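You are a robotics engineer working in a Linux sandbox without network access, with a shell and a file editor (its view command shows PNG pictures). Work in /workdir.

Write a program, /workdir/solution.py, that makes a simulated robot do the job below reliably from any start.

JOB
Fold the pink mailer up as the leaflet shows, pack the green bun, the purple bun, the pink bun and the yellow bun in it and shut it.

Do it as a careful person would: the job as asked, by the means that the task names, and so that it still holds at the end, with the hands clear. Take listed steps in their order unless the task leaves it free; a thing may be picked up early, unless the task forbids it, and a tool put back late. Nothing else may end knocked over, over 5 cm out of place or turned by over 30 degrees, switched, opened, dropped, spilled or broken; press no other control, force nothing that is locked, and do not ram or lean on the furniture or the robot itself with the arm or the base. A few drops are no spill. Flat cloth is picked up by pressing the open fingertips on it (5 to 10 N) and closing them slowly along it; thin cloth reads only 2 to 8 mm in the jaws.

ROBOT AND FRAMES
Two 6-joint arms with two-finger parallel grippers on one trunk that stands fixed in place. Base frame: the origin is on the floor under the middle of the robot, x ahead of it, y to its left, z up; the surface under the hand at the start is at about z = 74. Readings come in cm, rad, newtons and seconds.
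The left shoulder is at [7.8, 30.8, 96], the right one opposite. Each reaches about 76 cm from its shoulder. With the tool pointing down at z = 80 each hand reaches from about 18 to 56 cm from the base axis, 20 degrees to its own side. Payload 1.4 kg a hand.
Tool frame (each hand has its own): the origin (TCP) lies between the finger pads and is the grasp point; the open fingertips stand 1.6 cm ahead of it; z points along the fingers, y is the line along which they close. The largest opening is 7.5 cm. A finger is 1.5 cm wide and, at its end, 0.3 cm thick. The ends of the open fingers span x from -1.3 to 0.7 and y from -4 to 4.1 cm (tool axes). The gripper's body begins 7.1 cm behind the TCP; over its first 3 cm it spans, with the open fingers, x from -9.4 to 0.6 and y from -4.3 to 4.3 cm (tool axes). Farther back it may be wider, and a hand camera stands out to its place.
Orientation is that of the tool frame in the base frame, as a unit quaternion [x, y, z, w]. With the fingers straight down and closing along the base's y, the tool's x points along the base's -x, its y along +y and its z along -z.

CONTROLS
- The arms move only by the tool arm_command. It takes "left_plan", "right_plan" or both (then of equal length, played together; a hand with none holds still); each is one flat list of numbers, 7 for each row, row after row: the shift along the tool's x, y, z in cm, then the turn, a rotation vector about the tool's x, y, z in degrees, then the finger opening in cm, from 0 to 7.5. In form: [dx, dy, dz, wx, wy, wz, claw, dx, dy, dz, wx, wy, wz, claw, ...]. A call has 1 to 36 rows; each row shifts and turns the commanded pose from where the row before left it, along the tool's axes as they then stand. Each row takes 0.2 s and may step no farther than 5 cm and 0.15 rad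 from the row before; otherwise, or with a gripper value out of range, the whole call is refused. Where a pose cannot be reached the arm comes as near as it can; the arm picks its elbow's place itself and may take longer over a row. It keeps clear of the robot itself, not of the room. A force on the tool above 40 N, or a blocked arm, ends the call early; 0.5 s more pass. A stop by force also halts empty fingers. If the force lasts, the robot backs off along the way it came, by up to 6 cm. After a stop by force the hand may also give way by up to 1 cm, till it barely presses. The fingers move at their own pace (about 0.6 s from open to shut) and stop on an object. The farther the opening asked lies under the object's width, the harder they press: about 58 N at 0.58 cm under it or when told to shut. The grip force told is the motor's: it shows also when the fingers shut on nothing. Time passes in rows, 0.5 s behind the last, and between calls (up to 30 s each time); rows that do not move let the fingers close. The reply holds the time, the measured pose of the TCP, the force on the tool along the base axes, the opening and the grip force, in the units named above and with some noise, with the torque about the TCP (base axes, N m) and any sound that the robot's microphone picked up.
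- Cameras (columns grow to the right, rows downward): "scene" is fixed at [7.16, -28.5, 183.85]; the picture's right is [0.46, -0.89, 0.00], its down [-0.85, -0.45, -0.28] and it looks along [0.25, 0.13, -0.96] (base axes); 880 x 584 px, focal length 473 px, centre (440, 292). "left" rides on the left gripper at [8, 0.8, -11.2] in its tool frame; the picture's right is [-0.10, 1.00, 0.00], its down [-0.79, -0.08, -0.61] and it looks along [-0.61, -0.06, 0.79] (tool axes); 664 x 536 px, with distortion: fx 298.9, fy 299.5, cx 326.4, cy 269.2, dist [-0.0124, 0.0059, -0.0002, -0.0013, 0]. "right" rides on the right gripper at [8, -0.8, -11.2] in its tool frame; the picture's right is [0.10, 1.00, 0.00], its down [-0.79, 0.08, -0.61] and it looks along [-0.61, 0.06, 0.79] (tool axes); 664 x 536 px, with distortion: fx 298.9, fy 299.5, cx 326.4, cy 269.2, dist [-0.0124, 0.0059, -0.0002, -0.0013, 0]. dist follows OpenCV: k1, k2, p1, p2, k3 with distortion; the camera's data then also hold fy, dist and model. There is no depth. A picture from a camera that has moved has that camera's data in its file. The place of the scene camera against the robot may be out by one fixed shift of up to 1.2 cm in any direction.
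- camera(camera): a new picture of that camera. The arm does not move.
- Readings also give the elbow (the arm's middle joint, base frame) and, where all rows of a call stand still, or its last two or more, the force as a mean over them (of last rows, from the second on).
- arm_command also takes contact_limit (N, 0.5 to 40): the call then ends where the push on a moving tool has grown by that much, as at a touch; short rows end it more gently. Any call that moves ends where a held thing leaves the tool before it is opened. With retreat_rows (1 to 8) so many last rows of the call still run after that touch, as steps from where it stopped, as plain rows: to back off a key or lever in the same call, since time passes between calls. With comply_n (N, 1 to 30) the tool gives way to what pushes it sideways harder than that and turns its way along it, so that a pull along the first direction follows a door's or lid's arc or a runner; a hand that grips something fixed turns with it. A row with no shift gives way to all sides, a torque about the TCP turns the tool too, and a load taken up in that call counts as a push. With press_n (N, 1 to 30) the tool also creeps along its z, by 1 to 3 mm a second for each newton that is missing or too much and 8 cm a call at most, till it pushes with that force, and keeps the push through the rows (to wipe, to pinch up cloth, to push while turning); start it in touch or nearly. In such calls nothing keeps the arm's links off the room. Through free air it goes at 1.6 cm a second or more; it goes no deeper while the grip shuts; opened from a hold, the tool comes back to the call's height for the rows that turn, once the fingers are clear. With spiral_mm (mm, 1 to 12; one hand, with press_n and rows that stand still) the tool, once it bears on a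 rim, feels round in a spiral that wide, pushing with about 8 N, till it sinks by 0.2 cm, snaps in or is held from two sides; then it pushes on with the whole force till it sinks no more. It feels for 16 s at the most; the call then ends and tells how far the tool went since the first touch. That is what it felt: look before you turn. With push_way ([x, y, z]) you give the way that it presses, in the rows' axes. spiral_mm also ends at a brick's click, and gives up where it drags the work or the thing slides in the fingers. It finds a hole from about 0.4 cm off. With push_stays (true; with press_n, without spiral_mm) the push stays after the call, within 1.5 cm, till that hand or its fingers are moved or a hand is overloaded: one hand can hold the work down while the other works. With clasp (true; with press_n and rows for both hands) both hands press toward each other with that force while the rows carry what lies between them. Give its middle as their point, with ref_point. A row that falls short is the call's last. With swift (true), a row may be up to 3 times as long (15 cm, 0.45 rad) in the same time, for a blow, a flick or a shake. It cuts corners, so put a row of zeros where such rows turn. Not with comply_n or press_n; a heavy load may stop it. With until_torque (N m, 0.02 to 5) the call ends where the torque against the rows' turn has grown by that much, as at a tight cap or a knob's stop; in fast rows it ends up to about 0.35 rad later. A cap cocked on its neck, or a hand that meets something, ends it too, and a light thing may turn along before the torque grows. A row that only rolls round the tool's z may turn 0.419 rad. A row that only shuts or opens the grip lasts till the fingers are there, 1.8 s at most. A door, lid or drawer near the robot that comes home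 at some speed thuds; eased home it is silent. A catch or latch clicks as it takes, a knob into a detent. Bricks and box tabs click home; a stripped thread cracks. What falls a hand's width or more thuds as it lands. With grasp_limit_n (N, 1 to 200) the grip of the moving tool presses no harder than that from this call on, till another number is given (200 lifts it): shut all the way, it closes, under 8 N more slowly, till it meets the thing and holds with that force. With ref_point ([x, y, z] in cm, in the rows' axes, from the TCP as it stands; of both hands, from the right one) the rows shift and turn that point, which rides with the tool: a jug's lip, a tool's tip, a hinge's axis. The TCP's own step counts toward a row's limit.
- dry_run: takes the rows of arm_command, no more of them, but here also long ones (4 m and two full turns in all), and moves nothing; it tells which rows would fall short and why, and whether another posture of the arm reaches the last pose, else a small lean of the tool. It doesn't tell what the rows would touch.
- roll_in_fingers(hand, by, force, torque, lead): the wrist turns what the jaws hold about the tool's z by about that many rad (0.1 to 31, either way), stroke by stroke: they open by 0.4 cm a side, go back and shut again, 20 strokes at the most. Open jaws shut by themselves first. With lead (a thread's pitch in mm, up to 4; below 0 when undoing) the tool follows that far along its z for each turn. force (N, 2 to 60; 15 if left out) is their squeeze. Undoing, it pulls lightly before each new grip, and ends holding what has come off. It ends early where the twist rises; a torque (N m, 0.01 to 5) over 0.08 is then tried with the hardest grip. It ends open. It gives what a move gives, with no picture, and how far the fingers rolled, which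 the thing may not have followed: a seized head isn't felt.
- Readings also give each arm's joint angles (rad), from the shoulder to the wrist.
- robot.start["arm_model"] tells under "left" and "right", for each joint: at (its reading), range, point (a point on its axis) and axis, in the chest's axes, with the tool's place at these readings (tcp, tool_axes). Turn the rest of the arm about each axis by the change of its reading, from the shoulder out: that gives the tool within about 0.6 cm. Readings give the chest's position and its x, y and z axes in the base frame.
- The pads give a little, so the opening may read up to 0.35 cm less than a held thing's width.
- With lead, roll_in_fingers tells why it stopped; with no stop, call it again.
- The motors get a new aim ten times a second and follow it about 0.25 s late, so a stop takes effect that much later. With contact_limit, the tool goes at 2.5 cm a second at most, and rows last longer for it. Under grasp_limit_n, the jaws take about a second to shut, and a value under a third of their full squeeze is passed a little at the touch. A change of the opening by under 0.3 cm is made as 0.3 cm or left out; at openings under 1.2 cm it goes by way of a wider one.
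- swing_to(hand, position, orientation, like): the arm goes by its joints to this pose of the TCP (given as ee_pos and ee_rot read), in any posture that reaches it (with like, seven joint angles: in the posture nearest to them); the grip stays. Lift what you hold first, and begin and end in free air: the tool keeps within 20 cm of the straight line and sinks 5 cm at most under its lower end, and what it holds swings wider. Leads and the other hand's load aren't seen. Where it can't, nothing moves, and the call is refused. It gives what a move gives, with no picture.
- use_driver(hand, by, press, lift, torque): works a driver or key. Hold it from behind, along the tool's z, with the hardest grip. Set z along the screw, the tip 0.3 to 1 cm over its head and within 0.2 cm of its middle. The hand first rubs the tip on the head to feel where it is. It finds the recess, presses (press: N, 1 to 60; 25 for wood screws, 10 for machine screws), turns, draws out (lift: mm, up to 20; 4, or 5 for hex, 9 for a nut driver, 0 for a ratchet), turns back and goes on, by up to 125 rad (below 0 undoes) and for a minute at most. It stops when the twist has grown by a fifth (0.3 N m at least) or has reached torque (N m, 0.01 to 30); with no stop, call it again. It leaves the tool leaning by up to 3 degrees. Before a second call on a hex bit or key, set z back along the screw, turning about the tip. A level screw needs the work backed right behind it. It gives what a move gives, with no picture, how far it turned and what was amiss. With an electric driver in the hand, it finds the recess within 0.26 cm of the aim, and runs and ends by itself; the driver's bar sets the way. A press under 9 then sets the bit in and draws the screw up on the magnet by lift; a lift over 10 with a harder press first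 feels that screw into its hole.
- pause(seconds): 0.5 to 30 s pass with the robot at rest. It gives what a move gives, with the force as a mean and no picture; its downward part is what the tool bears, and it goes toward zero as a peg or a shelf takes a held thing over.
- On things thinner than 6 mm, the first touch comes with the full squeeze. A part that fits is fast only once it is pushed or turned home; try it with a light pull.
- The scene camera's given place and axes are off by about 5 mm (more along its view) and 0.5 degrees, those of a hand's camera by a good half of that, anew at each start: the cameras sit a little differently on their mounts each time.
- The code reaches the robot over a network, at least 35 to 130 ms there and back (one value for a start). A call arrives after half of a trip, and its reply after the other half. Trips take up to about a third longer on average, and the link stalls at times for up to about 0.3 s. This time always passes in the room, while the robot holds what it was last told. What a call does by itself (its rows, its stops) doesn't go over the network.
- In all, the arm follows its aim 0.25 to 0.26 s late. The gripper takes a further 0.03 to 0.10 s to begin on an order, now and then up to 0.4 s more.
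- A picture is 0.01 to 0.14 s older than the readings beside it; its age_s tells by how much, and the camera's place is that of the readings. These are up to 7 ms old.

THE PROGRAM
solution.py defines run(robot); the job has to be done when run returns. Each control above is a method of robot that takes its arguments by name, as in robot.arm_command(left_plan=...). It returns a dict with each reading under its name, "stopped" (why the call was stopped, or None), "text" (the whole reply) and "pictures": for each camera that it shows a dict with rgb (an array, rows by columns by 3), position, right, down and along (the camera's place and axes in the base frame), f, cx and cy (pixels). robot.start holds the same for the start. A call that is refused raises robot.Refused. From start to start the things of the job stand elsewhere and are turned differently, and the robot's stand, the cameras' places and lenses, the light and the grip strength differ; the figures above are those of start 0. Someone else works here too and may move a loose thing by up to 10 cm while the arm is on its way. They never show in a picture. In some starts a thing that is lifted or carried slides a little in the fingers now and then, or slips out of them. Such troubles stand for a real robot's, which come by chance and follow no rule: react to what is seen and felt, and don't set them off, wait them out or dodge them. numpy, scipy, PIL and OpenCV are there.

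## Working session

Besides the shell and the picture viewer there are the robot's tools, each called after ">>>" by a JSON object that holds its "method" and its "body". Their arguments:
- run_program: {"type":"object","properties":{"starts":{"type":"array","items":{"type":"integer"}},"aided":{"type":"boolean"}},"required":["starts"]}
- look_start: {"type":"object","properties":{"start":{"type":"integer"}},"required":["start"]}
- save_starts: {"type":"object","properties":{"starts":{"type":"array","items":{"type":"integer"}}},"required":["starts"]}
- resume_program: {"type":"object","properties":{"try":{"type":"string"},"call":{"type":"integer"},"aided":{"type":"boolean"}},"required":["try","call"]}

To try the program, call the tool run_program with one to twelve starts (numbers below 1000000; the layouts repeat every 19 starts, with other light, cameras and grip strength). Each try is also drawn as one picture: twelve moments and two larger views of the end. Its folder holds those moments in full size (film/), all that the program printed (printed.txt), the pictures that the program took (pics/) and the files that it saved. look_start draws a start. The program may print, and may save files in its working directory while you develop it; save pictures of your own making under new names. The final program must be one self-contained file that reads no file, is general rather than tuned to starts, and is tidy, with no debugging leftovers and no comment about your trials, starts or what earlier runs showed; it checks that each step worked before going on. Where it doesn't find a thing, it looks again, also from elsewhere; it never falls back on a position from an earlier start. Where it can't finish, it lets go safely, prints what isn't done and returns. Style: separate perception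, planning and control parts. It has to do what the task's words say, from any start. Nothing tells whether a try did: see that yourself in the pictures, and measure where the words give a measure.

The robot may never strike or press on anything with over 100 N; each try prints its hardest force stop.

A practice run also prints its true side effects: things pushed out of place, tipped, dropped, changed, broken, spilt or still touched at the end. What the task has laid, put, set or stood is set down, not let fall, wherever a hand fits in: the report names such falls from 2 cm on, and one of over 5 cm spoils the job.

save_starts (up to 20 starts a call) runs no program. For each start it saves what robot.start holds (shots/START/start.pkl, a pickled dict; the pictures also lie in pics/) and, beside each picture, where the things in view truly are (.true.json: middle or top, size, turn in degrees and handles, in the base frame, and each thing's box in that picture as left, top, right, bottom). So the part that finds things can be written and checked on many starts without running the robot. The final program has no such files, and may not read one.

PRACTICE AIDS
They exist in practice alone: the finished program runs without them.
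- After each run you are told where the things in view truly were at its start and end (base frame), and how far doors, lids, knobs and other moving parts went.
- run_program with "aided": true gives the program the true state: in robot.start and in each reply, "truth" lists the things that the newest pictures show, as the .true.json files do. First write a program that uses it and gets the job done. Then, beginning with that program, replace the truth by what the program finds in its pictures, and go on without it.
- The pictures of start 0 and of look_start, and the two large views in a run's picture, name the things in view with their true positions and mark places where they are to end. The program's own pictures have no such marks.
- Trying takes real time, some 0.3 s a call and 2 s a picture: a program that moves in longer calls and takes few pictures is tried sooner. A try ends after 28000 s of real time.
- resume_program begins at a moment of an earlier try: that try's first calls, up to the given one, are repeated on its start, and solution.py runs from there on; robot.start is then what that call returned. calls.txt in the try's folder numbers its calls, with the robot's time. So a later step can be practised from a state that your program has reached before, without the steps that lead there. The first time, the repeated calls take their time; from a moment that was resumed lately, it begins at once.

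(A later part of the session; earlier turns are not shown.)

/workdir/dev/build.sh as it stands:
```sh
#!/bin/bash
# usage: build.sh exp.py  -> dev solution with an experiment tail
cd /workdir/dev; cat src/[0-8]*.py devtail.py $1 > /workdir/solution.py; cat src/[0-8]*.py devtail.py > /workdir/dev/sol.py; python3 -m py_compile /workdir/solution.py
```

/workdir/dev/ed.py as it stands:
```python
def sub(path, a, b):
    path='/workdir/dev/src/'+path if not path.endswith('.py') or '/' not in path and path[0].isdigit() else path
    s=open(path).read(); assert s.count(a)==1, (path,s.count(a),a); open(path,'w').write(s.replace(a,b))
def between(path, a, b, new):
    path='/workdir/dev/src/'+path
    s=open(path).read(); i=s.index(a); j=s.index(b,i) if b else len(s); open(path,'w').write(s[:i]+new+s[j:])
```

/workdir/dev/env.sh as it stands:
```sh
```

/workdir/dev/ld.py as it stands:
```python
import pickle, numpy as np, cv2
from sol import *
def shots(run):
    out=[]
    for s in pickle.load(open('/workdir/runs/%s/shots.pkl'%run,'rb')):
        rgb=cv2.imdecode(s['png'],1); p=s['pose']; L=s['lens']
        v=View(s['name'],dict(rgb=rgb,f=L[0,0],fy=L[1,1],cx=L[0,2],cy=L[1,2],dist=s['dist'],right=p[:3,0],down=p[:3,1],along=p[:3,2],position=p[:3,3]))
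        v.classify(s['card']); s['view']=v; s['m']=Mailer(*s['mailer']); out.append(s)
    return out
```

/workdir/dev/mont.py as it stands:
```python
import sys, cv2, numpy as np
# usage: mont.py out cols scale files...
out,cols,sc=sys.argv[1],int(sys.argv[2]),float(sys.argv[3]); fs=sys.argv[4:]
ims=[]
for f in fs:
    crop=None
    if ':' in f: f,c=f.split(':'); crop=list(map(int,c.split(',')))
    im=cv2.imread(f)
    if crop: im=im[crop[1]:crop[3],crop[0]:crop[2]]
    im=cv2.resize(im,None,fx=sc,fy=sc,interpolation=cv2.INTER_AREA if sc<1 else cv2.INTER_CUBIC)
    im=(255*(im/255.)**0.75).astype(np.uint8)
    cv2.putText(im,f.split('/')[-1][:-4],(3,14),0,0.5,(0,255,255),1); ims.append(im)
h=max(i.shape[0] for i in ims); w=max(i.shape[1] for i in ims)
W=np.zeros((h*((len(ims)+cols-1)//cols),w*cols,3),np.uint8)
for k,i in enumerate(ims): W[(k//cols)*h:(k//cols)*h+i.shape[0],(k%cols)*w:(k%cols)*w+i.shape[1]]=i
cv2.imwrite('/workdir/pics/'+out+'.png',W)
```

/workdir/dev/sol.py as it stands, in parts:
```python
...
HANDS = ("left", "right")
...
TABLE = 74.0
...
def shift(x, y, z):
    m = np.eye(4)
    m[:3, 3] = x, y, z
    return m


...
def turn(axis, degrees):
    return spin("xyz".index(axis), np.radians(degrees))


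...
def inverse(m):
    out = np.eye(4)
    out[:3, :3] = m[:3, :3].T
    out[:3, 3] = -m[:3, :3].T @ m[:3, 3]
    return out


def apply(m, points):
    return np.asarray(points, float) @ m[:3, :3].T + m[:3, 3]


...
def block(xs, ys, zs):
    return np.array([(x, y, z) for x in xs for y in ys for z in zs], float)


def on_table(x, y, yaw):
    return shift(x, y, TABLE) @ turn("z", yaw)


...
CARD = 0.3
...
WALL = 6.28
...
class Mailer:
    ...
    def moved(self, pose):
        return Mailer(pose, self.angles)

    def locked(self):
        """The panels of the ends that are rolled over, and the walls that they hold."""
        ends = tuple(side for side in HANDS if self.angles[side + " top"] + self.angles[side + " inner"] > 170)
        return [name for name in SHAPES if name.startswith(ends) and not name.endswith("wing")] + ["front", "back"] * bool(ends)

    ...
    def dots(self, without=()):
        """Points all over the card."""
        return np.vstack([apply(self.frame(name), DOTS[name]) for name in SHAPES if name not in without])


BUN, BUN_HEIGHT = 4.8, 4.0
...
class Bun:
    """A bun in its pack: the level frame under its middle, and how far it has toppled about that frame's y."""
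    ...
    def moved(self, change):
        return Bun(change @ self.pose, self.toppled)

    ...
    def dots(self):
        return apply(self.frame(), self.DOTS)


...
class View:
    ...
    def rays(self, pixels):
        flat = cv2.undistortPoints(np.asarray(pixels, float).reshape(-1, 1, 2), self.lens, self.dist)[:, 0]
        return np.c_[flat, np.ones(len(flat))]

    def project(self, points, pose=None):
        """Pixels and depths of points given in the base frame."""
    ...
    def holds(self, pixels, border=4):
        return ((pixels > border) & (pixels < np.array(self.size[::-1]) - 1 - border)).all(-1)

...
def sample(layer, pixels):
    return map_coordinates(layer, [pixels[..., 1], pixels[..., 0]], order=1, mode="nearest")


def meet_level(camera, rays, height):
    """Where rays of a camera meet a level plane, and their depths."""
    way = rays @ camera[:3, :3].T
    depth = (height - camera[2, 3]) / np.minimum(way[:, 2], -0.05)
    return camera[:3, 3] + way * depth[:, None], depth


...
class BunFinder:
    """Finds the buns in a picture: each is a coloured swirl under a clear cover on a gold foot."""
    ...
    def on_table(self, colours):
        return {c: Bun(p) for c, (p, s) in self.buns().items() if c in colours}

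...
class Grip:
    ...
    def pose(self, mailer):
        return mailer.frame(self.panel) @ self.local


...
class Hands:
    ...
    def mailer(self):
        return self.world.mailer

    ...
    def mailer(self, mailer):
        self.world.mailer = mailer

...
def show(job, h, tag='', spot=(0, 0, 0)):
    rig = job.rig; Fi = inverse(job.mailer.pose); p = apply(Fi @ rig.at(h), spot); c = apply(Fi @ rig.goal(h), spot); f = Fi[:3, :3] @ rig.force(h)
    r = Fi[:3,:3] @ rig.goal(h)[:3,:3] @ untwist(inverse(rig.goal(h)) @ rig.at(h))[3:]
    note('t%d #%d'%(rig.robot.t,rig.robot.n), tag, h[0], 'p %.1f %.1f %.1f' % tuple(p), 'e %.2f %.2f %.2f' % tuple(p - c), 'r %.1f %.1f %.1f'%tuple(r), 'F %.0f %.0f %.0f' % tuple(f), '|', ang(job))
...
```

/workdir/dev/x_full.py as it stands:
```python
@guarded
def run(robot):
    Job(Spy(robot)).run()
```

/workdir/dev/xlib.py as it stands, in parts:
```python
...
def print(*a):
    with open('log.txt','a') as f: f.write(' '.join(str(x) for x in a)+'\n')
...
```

View /workdir/pics/m.png

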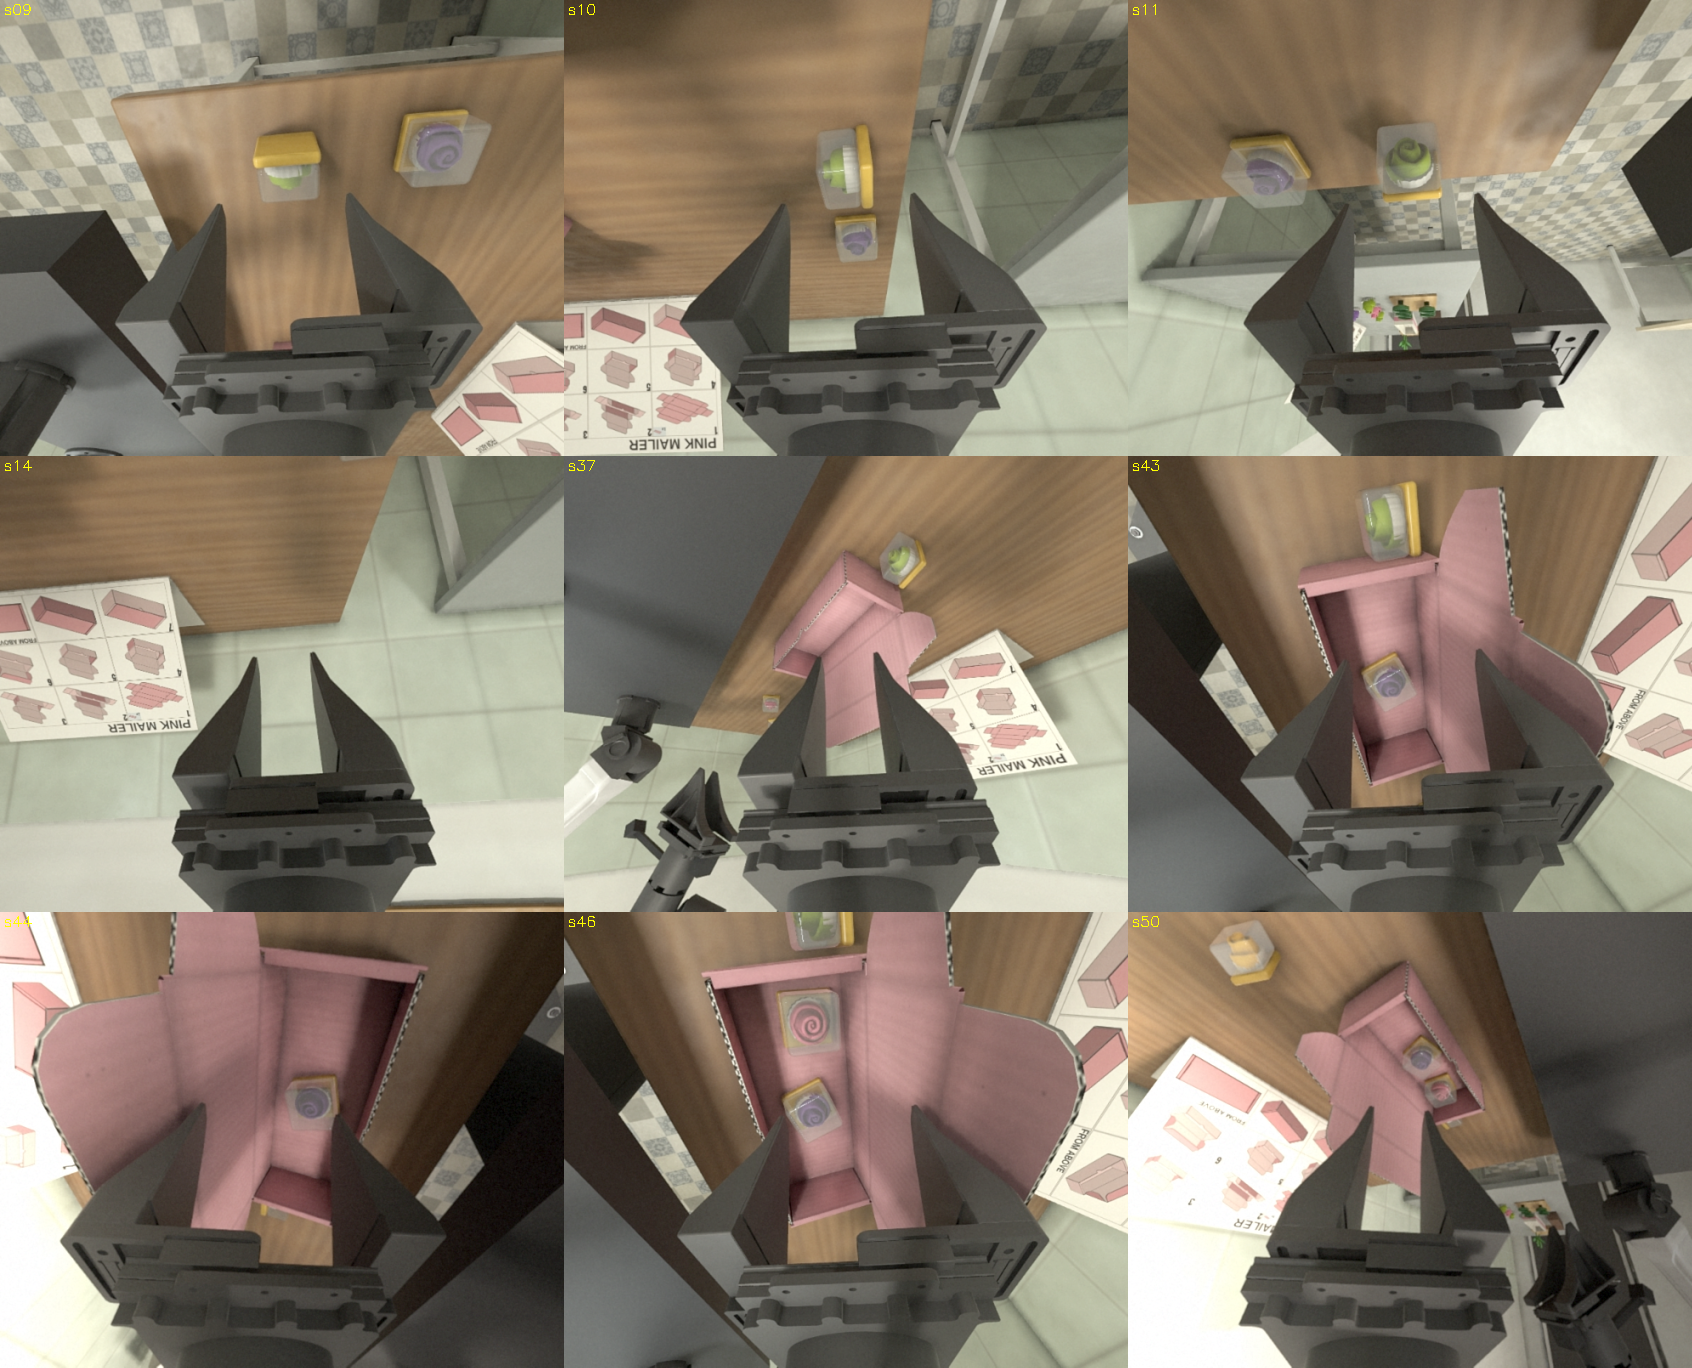

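```bash
cd /workdir/dev; . ./env.sh; python3 - <<'EOF'
from ld import *
S=shots('072_start2')
rows=[]
for i,(x,y) in ((46,(285,170)),(44,(360,200)),(43,(300,170)),(9,(340,190)),(11,(320,190)),(50,(140,100))):
    v=S[i]['view']; f=BunFinder(v,None)
    c=lambda a:cv2.resize(a[max(y-100,0):y+100,x-80:x+80],None,fx=1.5,fy=1.5)
    g=lambda a,lo,hi:cv2.applyColorMap((np.clip((a-lo)/(hi-lo),0,1)*255).astype(np.uint8),cv2.COLORMAP_JET)
    rows.append(np.vstack([c(v.rgb[...,::-1].copy()),c(g(f.red,-0.4,0.2)),c(g(f.blue,-1.2,0.2)),c(g(v.light-v.card[2],-1,0.5))]))
cv2.imwrite('/workdir/pics/m.png',np.hstack(rows))
EOF
```

```text
(no output)
```

View /workdir/pics/m.png

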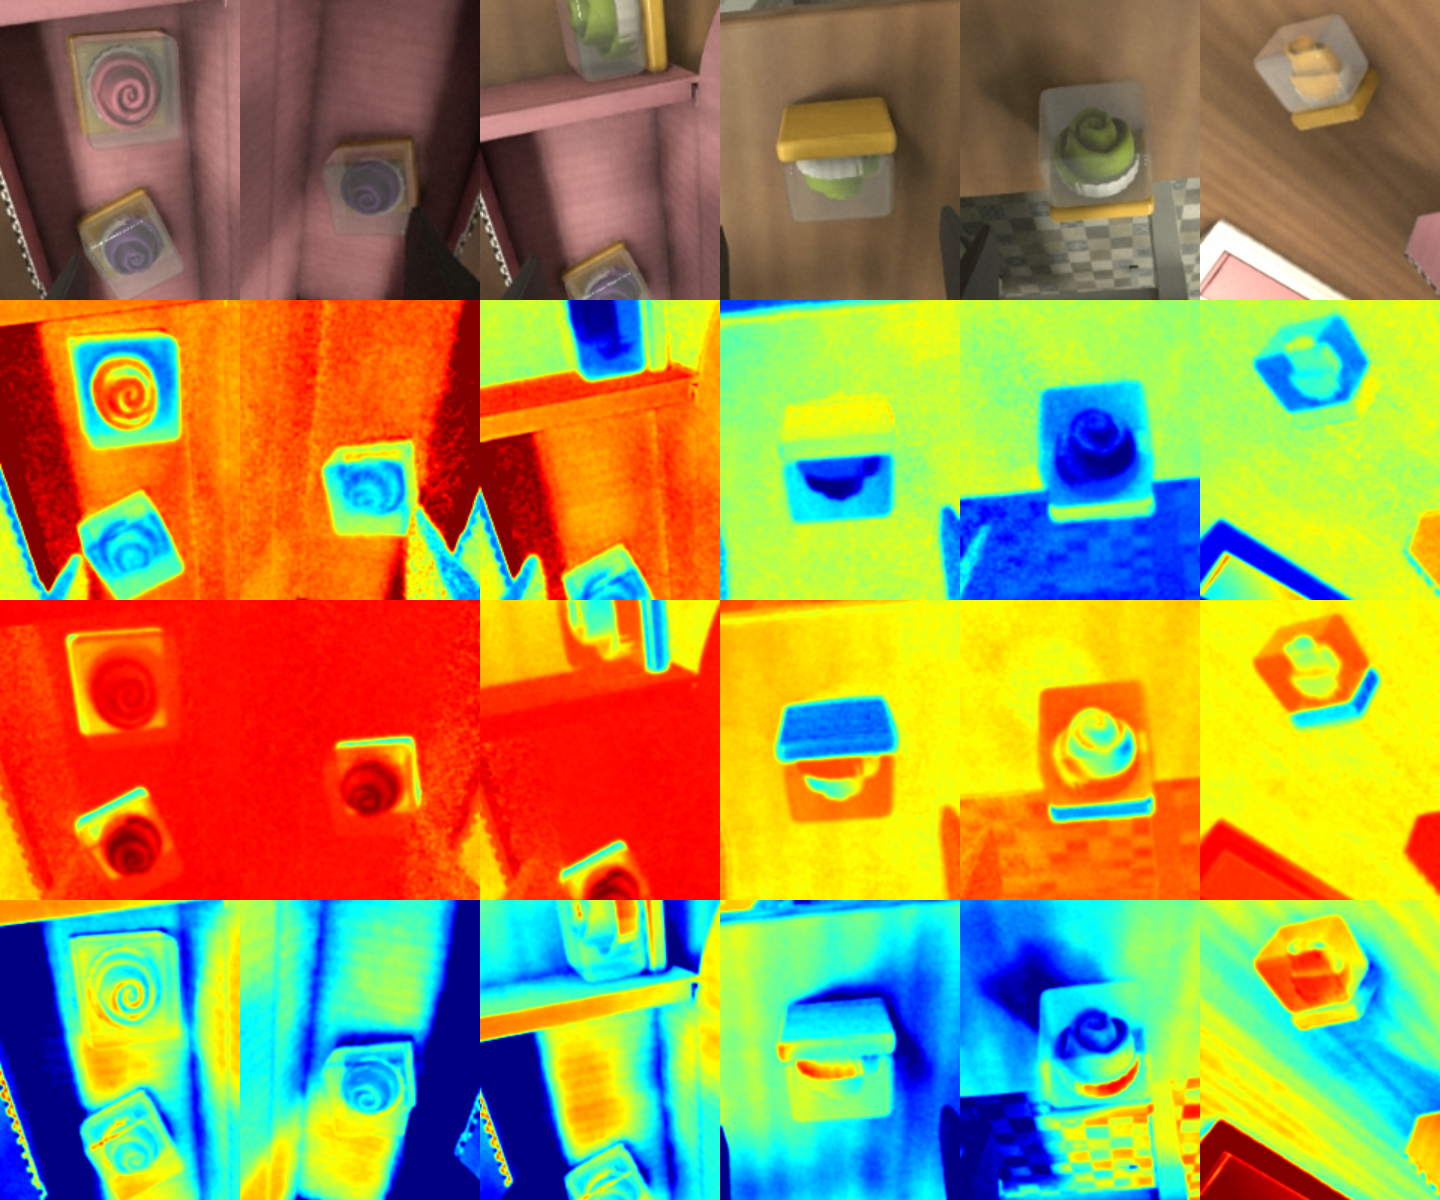

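```bash
cd /workdir/dev; . ./env.sh; cp src/34_buns.py /tmp/34_old.py; cat > src/34_buns.py <<'EOF'
BUN_COLOURS = {"green": (-0.40, -0.45), "purple": (-0.20, 0.16), "pink": (-0.01, 0.0), "yellow": (-0.15, -0.38)}
FOOT, COVER = block((-2.4, 2.4), (-2.4, 2.4), (0, 0.55)), block((-2.2, 2.2), (-2.2, 2.2), (0.55, BUN_HEIGHT))
SWIRL = block(*[np.linspace(-0.7, 0.7, 4)] * 2, (1.9, 2.2, 2.5))
TRAY_MOUTH = block((-4.9, 4.9), (-11.9, 11.9), [WALL + CARD])


def hull_mask(size, pixels):
    return cv2.fillConvexPoly(np.zeros(size, np.uint8), cv2.convexHull(np.round(pixels * 16).astype(np.int32)), 1, shift=4)


class BunFinder:
    """Finds buns in a picture, on the table and in the tray: each is a coloured swirl under a clear cover on a gold foot."""

    def __init__(self, view, mailer, known):
        self.view, self.mailer, self.known = view, mailer, known
        self.red, self.blue = view.red - view.card[0], view.blue - view.card[1]
        wood = view.wood > 0
        table = [np.median(layer[wood][::7]) for layer in (self.red, self.blue)] if wood.sum() > 2000 else (-0.07, -0.33)
        odd = np.clip((np.hypot((self.red - table[0]) / 0.07, (self.blue - table[1]) / 0.11) - 0.6) / 0.8, 0, 1)
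        tray = self.mask([apply(mailer.pose, TRAY_MOUTH)] * bool(mailer.locked()))
        odd = np.where(tray, np.clip(np.maximum(-self.red / 0.06, (-self.blue - 0.2) / 0.15), 0, 1), odd)
        around = cv2.blur(view.light * (1 - odd), (71, 71)) / (cv2.blur(1 - odd, (71, 71)) + 1e-4)
        lit = (view.light > around - 0.3) & ((view.light < around + 0.6) | (self.blue < -0.3) | tray)
        free = ~self.mask([bun.dots() for bun in known])
        self.bare, self.pack = (1 - odd) * free, odd * lit * free
        self.gold = self.pack * np.clip((np.where(tray, -0.25, table[1] - 0.08) - self.blue) / 0.15, 0, 1) * (self.red > -0.25)
        card = view.pink * ~tray * free
        self.votes = np.dstack([self.pack * (1 - card) - self.bare - 0.5 * card, 1.5 * self.gold - 0.5 * (self.pack + self.bare)])

    def mask(self, bodies):
        """The pixels that these convex bodies cover."""
        seen = [pixels for pixels, depth in map(self.view.project, bodies) if depth.min() > 2]
        return sum((hull_mask(self.view.size, pixels) for pixels in seen), np.zeros(self.view.size)) > 0

    def spots(self):
        """Places that may hold a bun: small things with some gold amid bare table, and all along the tray."""
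        cell = 0.4
        xs, ys = np.arange(10, 88, cell), np.arange(-72, 72, cell)
        pixels, depth = self.view.project(np.stack(np.meshgrid(xs, ys, [TABLE + 2.1], indexing="ij"), -1)[:, :, 0])
        seen = self.view.holds(pixels) & (depth > 8) & (depth < self.view.f / 2.5)
        radii = np.hypot(*np.meshgrid(*[np.arange(-15, 16) * cell] * 2))

        def mean(layer, inner, outer):
            ring = ((radii >= inner) & (radii <= outer)).astype(np.float32)
            return cv2.filter2D((sample(layer, pixels) * seen).astype(np.float32), -1, ring / ring.sum())

        score = mean(self.pack, 0, 2.6) * np.minimum(mean(self.bare, 4.2, 6.0) + 0.2, 1) * np.minimum(0.5 + 20 * mean(self.gold, 1.5, 4.5), 1)
        for _ in range(10):
            i, j = np.unravel_index(score.argmax(), score.shape)
            if score[i, j] > 0.3:
                yield on_table(xs[i], ys[j], 0)
            score[max(i - 10, 0):i + 11, max(j - 10, 0):j + 11] = 0
        if self.mailer.locked() and self.view.name in HANDS:
            yield from (self.mailer.pose @ shift(0, y, CARD) for y in (-7.5, -2.5, 2.5, 7.5))

    def stencils(self, bun, to_patch, size):
        """How the votes for the pack's silhouette and for its gold foot are to be weighed."""
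        frame = bun.frame()
        foot, cover = (hull_mask(size, to_patch(self.view.project(apply(frame, part))[0])) for part in (FOOT, COVER))
        inside = foot | cover
        deep, clear = (cv2.distanceTransform(mask, cv2.DIST_L2, 3) for mask in (inside, 1 - inside))
        shape = inside * np.clip(1.5 - deep / 8, 0.15, 1) - (1 - inside) * np.clip(1.5 - clear / 8, 0, 1)
        gold = foot & (1 - cover) if apply(inverse(frame), self.view.pose[:3, 3])[2] > 0.55 else foot
        return [(layer / np.abs(shape).sum()).astype(np.float32) for layer in (shape, gold)]

    def slide(self, tried, reach):
        """The best of these postures at one place, slid by up to `reach` to where it fits, and how well its silhouette does."""
        view, centre = self.view, apply(tried[0].pose, (0, 0, 2.2))
        middle, depth = view.project(centre)
        if depth < 6 or not view.holds(middle):
            return tried[0], 0.0
        dot, slack, half = depth / view.f / 0.1, int(reach / 0.1), 56
        patch = cv2.warpAffine(self.votes.astype(np.float32), np.c_[np.eye(2) * dot, half + slack - middle * dot], (2 * (half + slack) + 1,) * 2)
        found = []
        for bun in tried:
            stencils = self.stencils(bun, lambda pixels: (pixels - middle) * dot + half, (2 * half + 1,) * 2)
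            shape, gold = (cv2.matchTemplate(layer, stencil, cv2.TM_CCORR) for layer, stencil in zip(cv2.split(patch), stencils))
            _, best, _, at = cv2.minMaxLoc(shape + gold)
            found.append((best - (bun.toppled != tried[0].toppled) * 0.1 * dot ** 0.5, bun, at, float(shape[at[::-1]])))
        _, bun, at, score = max(found, key=lambda fit: fit[0])
        point = meet_level(view.pose, view.rays(middle + (np.array(at) - slack) / dot), centre[2])[0][0]
        return bun.moved(shift(*point - centre)), score

    def fit(self, guess, reach, postures=(0, 90, 180)):
        """The bun near the guess that fits best, and how well it does, from 0 to 1."""
        tried = [Bun(guess.pose @ turn("z", yaw), toppled) for toppled in sorted(postures, key=lambda t: t != guess.toppled)
                 for yaw in np.arange(-45, 315 if toppled == 90 else 45, 9.0)]
        bun, score = self.slide(tried, reach)
        return self.slide([Bun(bun.pose @ turn("z", yaw), bun.toppled) for yaw in range(-8, 9, 2)], 0.6) if score > 0.1 else (bun, score)

    def colours_of(self, bun):
        """The colours that this bun may have: any if its foot hides the swirl."""
        pixels = self.view.project(apply(bun.frame(), SWIRL))[0]
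        if np.mean(sample(self.gold, pixels)) > 0.5 and bun.toppled:
            return list(BUN_COLOURS)
        hue = np.array([np.median(sample(layer, pixels)) for layer in (self.red, self.blue)])
        misses = {colour: np.linalg.norm((hue - own) * (1.4, 1)) for colour, own in BUN_COLOURS.items()}
        return [colour for colour, miss in misses.items() if miss <= min(0.26, *misses.values())]

    def find(self, colours):
        """Those buns of these colours that are seen."""
        found = {}
        for bun, score in sorted((self.fit(Bun(pose), 3.0) for pose in self.spots()), key=lambda fit: -fit[1]):
            own = set(self.colours_of(bun)) & set(colours) if score > 0.42 else ()
            if len(own) == 1 and all(np.linalg.norm((bun.pose - other.pose)[:2, 3]) > 3.5 for other in (*found.values(), *self.known)):
                found.setdefault(own.pop(), bun)
        return found

EOF
./build.sh x_full.py; cat > tb1.py <<'EOF'
from ld import *
import sys,time
def test(run,only=None):
  S=shots(run)
  for i,s in enumerate(S):
    if only and i not in only: continue
    v=s['view']; t0=time.time(); f=BunFinder(v,s['m'],[]); im=v.rgb[...,::-1].copy(); out=[]
    fits=sorted((f.fit(Bun(p),3.0) for p in f.spots()),key=lambda x:-x[1])
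    for b,sc in fits:
        if sc<0.3: continue
        n,t=min(((n,t) for n,t in s['truth'].items() if 'bun' in n),key=lambda nt:np.hypot(*(b.pose[:2,3]-(1.2,0.3)-nt[1]['centre'][:2])))
        d=b.pose[:2,3]-(1.2,0.3)-t['centre'][:2]
        out.append('%s t%d %.2f[%s t%d %.1f]'%(''.join(c[:2] for c in f.colours_of(b)),b.toppled,sc,n[:2],t['tilt'],np.hypot(*d)))
        for part,col in ((FOOT,(0,0,255)),(COVER,(255,0,0))):
            cv2.polylines(im,[cv2.convexHull(np.round(v.project(apply(b.frame(),part))[0]*16).astype(np.int32))],True,col,1,cv2.LINE_AA,4)
    cv2.imwrite('/tmp/f%02d.png'%i,im)
    print(i,s['name'][0],'%.1fs'%(time.time()-t0),' | '.join(out))
test(sys.argv[1],[int(a) for a in sys.argv[2:]])
EOF
python3 tb1.py 072_start2
```

```text
0 l 2.1s pi t0 0.73[pi t0 1.4] | pi t0 0.73[pi t0 1.4] |  t0 0.31[ye t0 2.7]
1 r 2.2s 
2 s 1.5s ye t0 0.87[ye t0 0.3] | pi t0 0.77[pi t0 0.2] | pu t0 0.39[pi t0 20.3] | pu t0 0.33[pi t0 21.9]
3 l 0.3s pu t0 0.54[pu t0 0.6] | gr t0 0.51[gr t0 0.5]
4 l 1.5s gr t0 0.90[gr t0 0.4] | gr t90 0.67[gr t0 0.6] |  t0 0.65[pu t0 0.5] |  t0 0.64[pu t0 0.6]
5 l 0.2s gr t0 0.66[gr t0 0.5]
6 s 1.6s ye t0 0.87[ye t0 0.3] | pi t0 0.77[pi t0 0.2] | pu t0 0.39[pi t0 20.3] | pu t0 0.33[pi t0 21.9]
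7 l 2.3s pi t0 0.64[pi t0 1.4] | pi t0 0.63[pi t0 1.3]
8 l 1.2s  t0 0.39[pu t0 43.0]
9 l 1.2s pu t0 0.88[pu t0 0.4] | pu t0 0.86[pu t0 0.3] |  t90 0.84[gr t90 0.4]
10 l 0.8s gr t90 0.84[gr t90 0.4] | pu t0 0.77[pu t0 0.9] | pu t0 0.76[pu t0 0.9] | gr t90 0.74[gr t90 0.7] |  t0 0.64[gr t90 1.2]
11 l 0.6s gr t0 0.52[gr t90 0.9] | pu t0 0.52[pu t0 0.6] | gr t0 0.34[gr t90 0.9]
12 s 1.5s ye t0 0.87[ye t0 0.3] | pi t0 0.77[pi t0 0.2] | pu t0 0.39[pi t0 20.3] | pu t0 0.33[pi t0 21.9]
13 l 2.1s pi t0 0.68[pi t0 1.4] | pi t0 0.67[pi t0 1.3]
14 l 1.0s  t0 0.38[pu t0 43.0]
15 l 2.0s pi t0 0.66[pi t0 1.4] | pi t0 0.65[pi t0 1.3]
16 r 2.0s gr t0 0.34[gr t90 0.5]
17 s 1.4s ye t0 0.87[ye t0 0.3] | pi t0 0.78[pi t0 0.2] | pu t0 0.39[pi t0 20.3] | pu t0 0.34[pi t0 21.9]
18 l 1.2s gr t90 0.83[gr t90 0.5] | pu t0 0.80[pu t0 0.7] | pu t0 0.80[pu t0 0.7] | gr t90 0.73[gr t90 0.3] |  t0 0.71[gr t90 1.1]
19 l 0.5s gr t90 0.60[gr t90 0.6] | pu t0 0.56[pu t0 0.7]
20 s 1.4s ye t0 0.87[ye t0 0.3] | pi t0 0.78[pi t0 0.2] | pu t0 0.39[pi t0 20.3] | pu t0 0.35[pi t0 21.9]
21 l 1.9s pi t0 0.71[pi t0 1.4] | pi t0 0.71[pi t0 1.4] | ye t0 0.34[ye t0 2.8]
22 l 1.1s  t0 0.38[pu t0 43.1]
23 l 1.2s pu t0 0.88[pu t0 0.4] | pu t0 0.86[pu t0 0.3] |  t90 0.82[gr t90 0.4]
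24 l 0.8s gr t90 0.88[gr t90 0.5] | pu t0 0.84[pu t0 0.7] | pu t0 0.83[pu t0 0.7] | gr t90 0.82[gr t90 0.4] |  t0 0.64[gr t90 1.4]
25 l 0.6s pu t0 0.52[pu t0 0.7] | gr t0 0.49[gr t90 1.1] | gr t0 0.34[gr t90 0.6] | gr t0 0.32[gr t90 0.9]
26 s 1.5s ye t0 0.87[ye t0 0.3] | pi t0 0.77[pi t0 0.2] | pu t0 0.39[pi t0 20.2] | pu t0 0.34[pi t0 21.8]
27 l 2.0s pi t0 0.73[pi t0 1.5] | pi t0 0.73[pi t0 1.5] | ye t0 0.34[ye t0 2.6]
28 l 1.2s  t0 0.39[pu t0 43.2]
29 l 2.1s pi t0 0.66[pi t0 1.2] | pi t0 0.66[pi t0 1.3]
30 r 2.1s gr t0 0.36[gr t90 0.8]
31 s 1.5s ye t0 0.87[ye t0 0.3] | pi t0 0.77[pi t0 0.2] | pu t0 0.39[pi t0 20.9] | pu t0 0.34[pi t0 22.4]
32 r 1.8s ye t0 0.85[ye t0 0.3] | ye t90 0.71[ye t0 1.2] | pi t0 0.66[pi t0 0.4] | pi t0 0.65[pi t0 0.4] | pi t0 0.64[pi t0 0.4] | pi t0 0.34[pi t0 38.7] | ye t0 0.32[gr t90 12.8]
33 r 0.3s ye t0 0.81[ye t0 0.4]
34 s 1.5s ye t0 0.87[ye t0 0.3] | pi t0 0.77[pi t0 0.2] | pu t0 0.39[pi t0 20.5] | pu t0 0.33[pi t0 22.3]
35 r 2.1s gr t0 0.36[gr t90 0.7]
36 r 0.0s 
37 l 2.2s gr t90 0.80[gr t90 0.2] | pi t0 0.70[pi t0 1.4] | pi t0 0.69[pi t0 1.3]
38 r 2.2s 
39 s 1.6s ye t0 0.87[ye t0 0.3] | pi t0 0.77[pi t0 0.2] | gr t90 0.72[gr t90 0.1] | gr t0 0.52[gr t90 0.7] | pu t0 0.39[pi t0 20.3] | pu t0 0.34[pi t0 21.8]
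40 l 0.9s pi t0 0.37[gr t90 27.0]
41 r 1.1s pi t0 0.38[gr t90 1.8]
42 s 1.5s ye t0 0.87[ye t0 0.3] | pi t0 0.76[pi t0 0.2] | gr t90 0.72[gr t90 0.1] | pu t0 0.38[pi t0 21.7] | pu t0 0.36[pi t0 23.6]
43 l 1.4s pu t0 0.86[pu t0 0.3] | pu t0 0.85[pu t0 0.1] | pu t0 0.84[pu t0 0.1] | gr t90 0.71[gr t90 0.1] | pi t0 0.34[pu t0 9.3] | pi t0 0.33[pu t0 8.2] | pi t0 0.31[pu t0 3.0]
44 r 1.1s pu t0 0.78[pu t0 0.4] | pu t0 0.77[pu t0 0.2] | pu t0 0.75[pu t0 0.3]
45 s 1.6s ye t0 0.87[ye t0 0.3] | pu t0 0.82[pu t0 0.2] | pi t0 0.78[pi t0 0.2] | pu t0 0.69[pu t0 0.3] | gr t0 0.56[gr t90 0.5] | pu t0 0.40[pu t0 21.4] | ye t0 0.34[pu t0 2.0]
46 l 1.4s pu t0 0.86[pu t0 0.3] | pu t0 0.85[pu t0 0.2] | pu t0 0.83[pu t0 0.2] | pi t0 0.76[pi t0 0.3] | pi t0 0.73[pi t0 0.1] | pu t0 0.49[pu t0 0.7]
47 r 1.5s pu t0 0.84[pu t0 0.4] | pu t0 0.84[pu t0 0.5] | pu t0 0.83[pu t0 0.3] | pu t0 0.82[pu t0 0.3] | pi t0 0.76[pi t0 0.9] | pi t0 0.75[pi t0 0.9] | pi t0 0.74[pi t0 0.7]
48 s 1.6s ye t0 0.86[ye t0 0.3] | pu t0 0.81[pu t0 0.2] | pi t0 0.76[pi t0 0.2] | gr t90 0.64[gr t90 0.1] | pu t0 0.59[pu t0 0.4] | gr t0 0.58[gr t90 0.7] | pu t0 0.39[pu t0 21.7]
49 l 2.2s gr t90 0.75[gr t90 0.4] | gr t0 0.73[gr t90 0.6] | pu t0 0.72[pu t0 0.1] | pu t0 0.70[pu t0 0.3] | pu t0 0.69[pu t0 0.2] | pu t0 0.66[pu t0 0.1] | pu t0 0.38[pu t0 0.8] | pi t0 0.37[pi t0 0.3] | pi t0 0.36[pi t0 0.6] | pi t0 0.32[pi t0 0.4]
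50 r 2.2s ye t90 0.83[ye t90 0.4] | pi t0 0.68[pi t0 0.7] | pi t0 0.67[pi t0 0.4] | pu t0 0.62[pu t0 0.2] | pu t0 0.60[pu t0 0.2] | pu t0 0.60[pu t0 0.1] | pu t0 0.53[pu t0 0.4]
51 s 1.6s pu t0 0.81[pu t0 0.2] | pi t0 0.76[pi t0 0.2] | gr t90 0.64[gr t90 0.2] | pu t0 0.58[pu t0 0.4] | gr t0 0.55[gr t90 0.8] | pu t0 0.37[ye t90 12.2] | pu t0 0.34[ye t90 0.7]
52 l 1.6s pu t0 0.88[pu t0 0.1] | pu t0 0.87[pu t0 0.3] | pu t0 0.86[pu t0 0.2] | pi t0 0.75[pi t0 0.2] | pi t0 0.74[pi t0 0.1] | pi t0 0.33[pu t0 11.8]
53 r 1.7s pu t0 0.84[pu t0 0.3] | pu t0 0.80[pu t0 0.3] | pu t0 0.79[pu t0 0.3] | pi t0 0.76[pi t0 0.7] | pi t0 0.76[pi t0 0.8] | pi t0 0.74[pi t0 0.5]
54 s 1.5s pu t0 0.80[pu t0 0.2] | pi t0 0.76[pi t0 0.2] | gr t90 0.65[gr t90 0.1] | pu t0 0.59[pu t0 0.4] | gr t0 0.55[gr t90 0.8] | pu t0 0.39[ye t90 12.1] | pu t0 0.36[ye t90 0.6]
```

```bash
cd /workdir/dev; python3 mont.py m 4 1.6 /tmp/f04.png:200,60,480,320 /tmp/f09.png:240,80,600,320 /tmp/f11.png:100,100,420,320 /tmp/f03.png:100,60,480,320 /tmp/f46.png:180,0,420,300 /tmp/f47.png:260,150,460,400 /tmp/f49.png:200,60,480,320 /tmp/f51.png:340,200,620,420
```

```text
(no output)
```

View /workdir/pics/m.png

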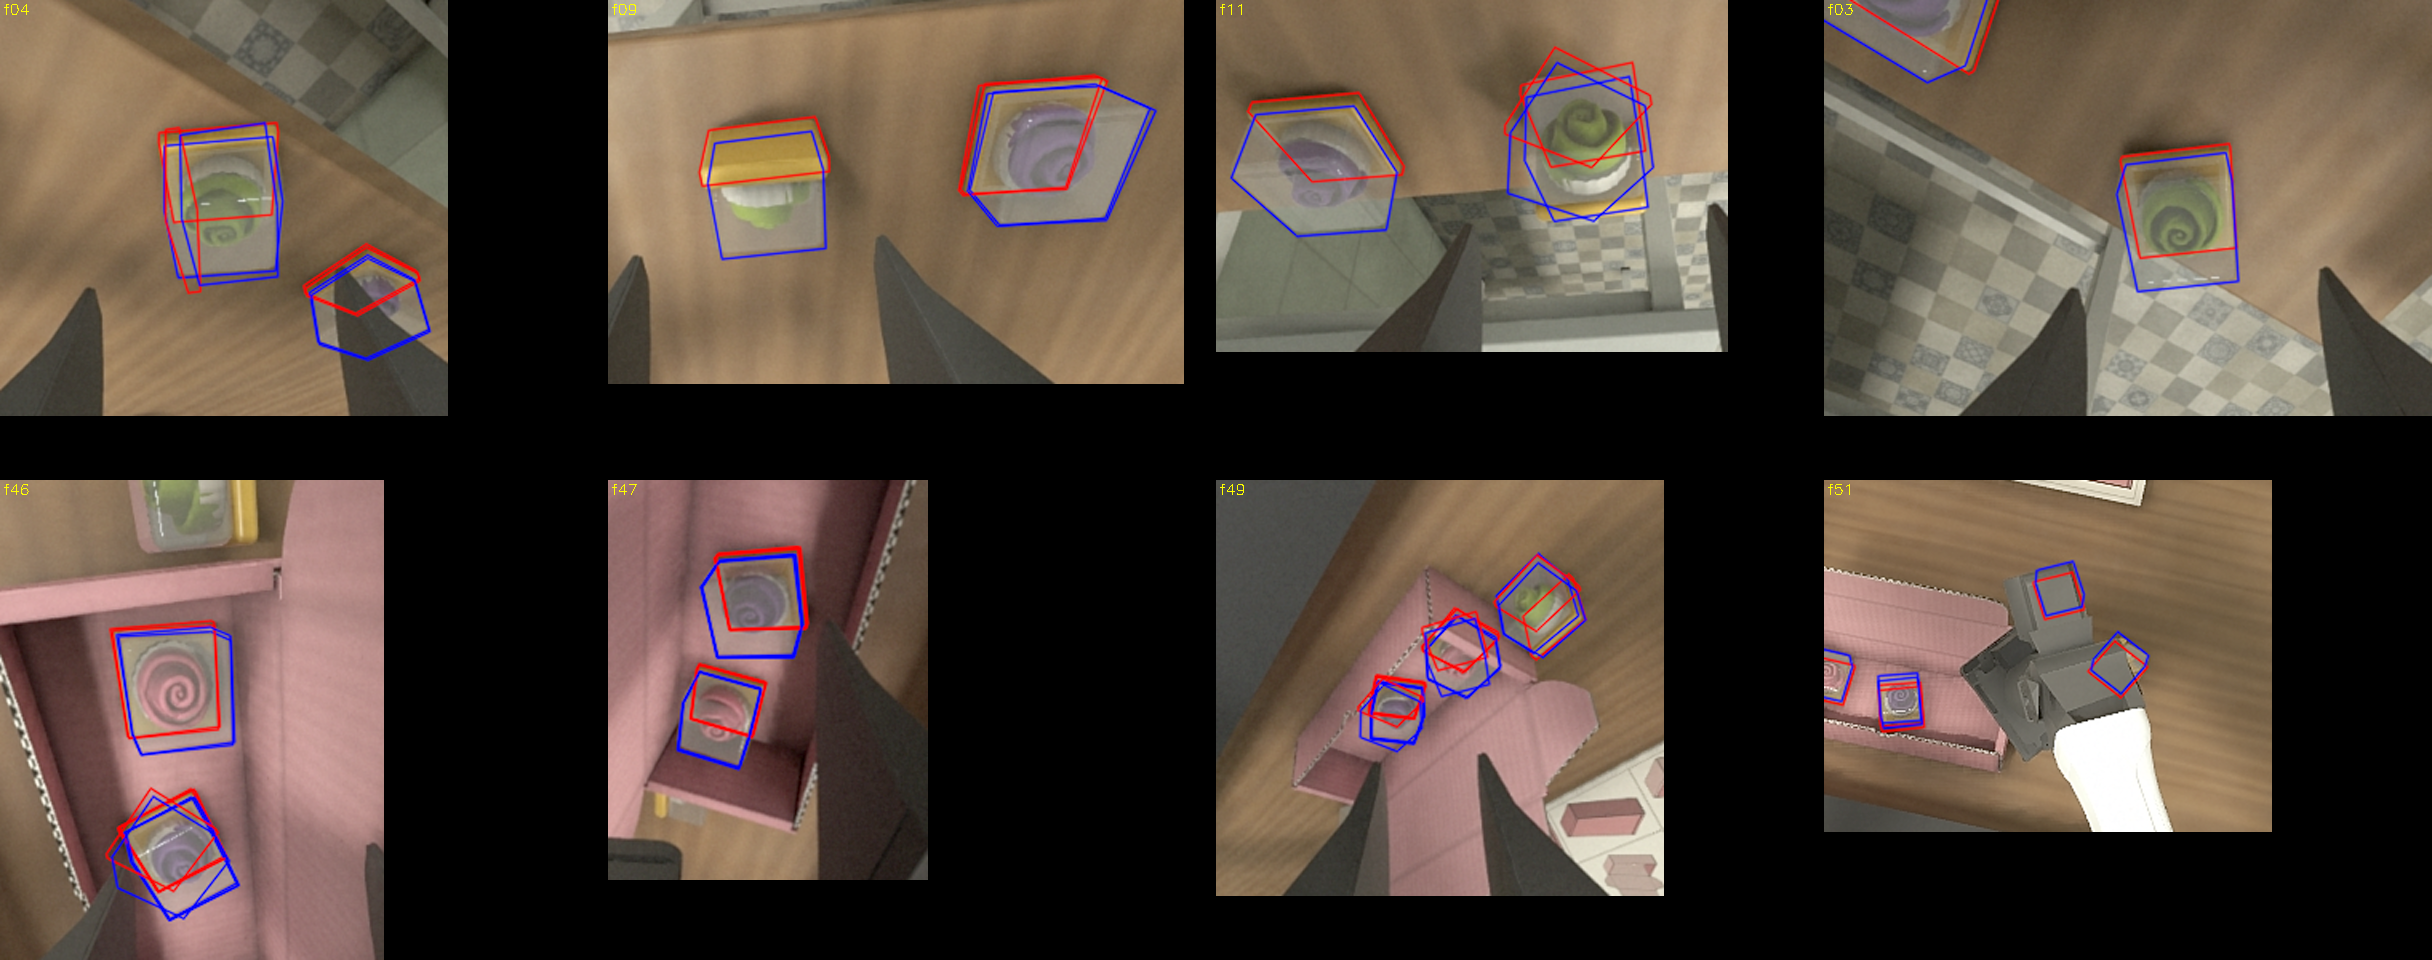

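```bash
cd /workdir/dev; . ./env.sh; python3 - <<'EOF'
from ed import *
sub('34_buns.py','''        free = ~self.mask([bun.dots() for bun in known])
        self.bare, self.pack = (1 - odd) * free, odd * lit * free
        self.gold = self.pack * np.clip((np.where(tray, -0.25, table[1] - 0.08) - self.blue) / 0.15, 0, 1) * (self.red > -0.25)
''','''        free = ~self.mask([bun.dots() for bun in known])
        self.gold = lit * free * np.clip((np.where(tray, -0.25, table[1] - 0.08) - self.blue) / 0.15, 0, 1) * (self.red > -0.25)
        self.bare, self.pack = (1 - odd) * free, np.maximum(odd * lit * free * table_top(odd < 0.3), self.gold)
''')
sub('34_buns.py','''class BunFinder:''','''def table_top(bare):
    """The hull of the large bare patches in a picture."""
    _, labels, stats, _ = cv2.connectedComponentsWithStats(cv2.morphologyEx(bare.astype(np.uint8), cv2.MORPH_OPEN, np.ones((9, 9))))
    pixels = np.argwhere(np.isin(labels, 1 + np.flatnonzero(stats[1:, cv2.CC_STAT_AREA] > 2000)))
    return hull_mask(bare.shape, pixels[:, ::-1]) if len(pixels) else 0


class BunFinder:''')
between('34_buns.py','    def colours_of','    def find','''    def colours_of(self, bun):
        """The colours that this bun may have: any if it is toppled so that its swirl doesn't show."""
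        pixels = self.view.project(apply(bun.frame(), SWIRL))[0]
        hue = np.array([np.median(sample(layer, pixels)) for layer in (self.red, self.blue)])
        misses = {colour: np.linalg.norm((hue - own) * (1.4, 1)) for colour, own in BUN_COLOURS.items()}
        return [colour for colour, miss in misses.items() if miss <= min(0.26, *misses.values())] or list(BUN_COLOURS) * bool(bun.toppled)

''')
sub('34_buns.py','if score > 0.42 else','if score > 0.5 else')
EOF
./build.sh x_full.py; python3 tb1.py 072_start2 3 4 5 9 11 19 25 16 30 8 2; ls ../shots/0 ../shots/0/pics; cat util.py | head -40
```

```text
2 s 1.6s ye t0 0.87[ye t0 0.3] | pi t0 0.77[pi t0 0.2] | pu t0 0.39[pi t0 20.3] | pu t0 0.33[pi t0 21.9]
3 l 0.4s gr t0 0.55[gr t0 0.5] | pu t0 0.54[pu t0 0.6]
4 l 1.2s gr t0 0.90[gr t0 0.4] |  t0 0.65[pu t0 0.5] |  t0 0.64[pu t0 0.6]
5 l 0.2s gr t0 0.69[gr t0 0.5]
8 l 0.2s  t0 0.39[pu t0 43.0]
9 l 1.2s pu t0 0.88[pu t0 0.4] | pu t0 0.86[pu t0 0.3] | grpupiye t90 0.84[gr t90 0.4]
11 l 0.3s gr t90 0.61[gr t90 0.5] | pu t0 0.59[pu t0 0.5]
16 r 2.1s gr t0 0.36[gr t90 0.5]
19 l 0.4s pu t0 0.61[pu t0 0.7] | gr t90 0.60[gr t90 0.6]
25 l 0.3s gr t0 0.61[gr t90 1.1] | pu t0 0.59[pu t0 0.5]
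30 r 2.0s gr t0 0.39[gr t90 0.7]
../shots/0:
pics
start.pkl

../shots/0/pics:
000_left.json
000_left.png
000_left.true.json
000_right.json
000_right.png
000_right.true.json
000_scene.json
000_scene.png
000_scene.true.json
import json, pickle, numpy as np, cv2
np.set_printoptions(precision=2,suppress=True,linewidth=200)
def truth(i):
    th={}
    for c in ['scene','left','right']:
        for t in json.load(open(f'/workdir/shots/{i}/pics/000_{c}.true.json'))['things']:
            th[t['name']]=t
    return th
def start(i): return pickle.load(open(f'/workdir/shots/{i}/start.pkl','rb'))
def loadpic(path):
    d=json.load(open(path[:-4]+'.json'))
    for k in ['position','right','down','along']: d[k]=np.array(d[k],float)
    d['rgb']=cv2.imread(path)[:,:,::-1].copy()
    return d
def project(p,P):
    P=np.asarray(P,float); d=P-p['position']
    z=d@p['along']; x=d@p['right']/z; y=d@p['down']/z
    if 'dist' in p:
        k1,k2,p1,p2,k3=p['dist']; r2=x*x+y*y; g=1+k1*r2+k2*r2*r2+k3*r2**3
        x,y=x*g+2*p1*x*y+p2*(r2+2*x*x), y*g+p1*(r2+2*y*y)+2*p2*x*y
    return np.stack([p['cx']+p['f']*x,p['cy']+p.get('fy',p['f'])*y],-1)
def rz(a): return np.array([[np.cos(a),-np.sin(a),0],[np.sin(a),np.cos(a),0],[0,0,1]])
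```

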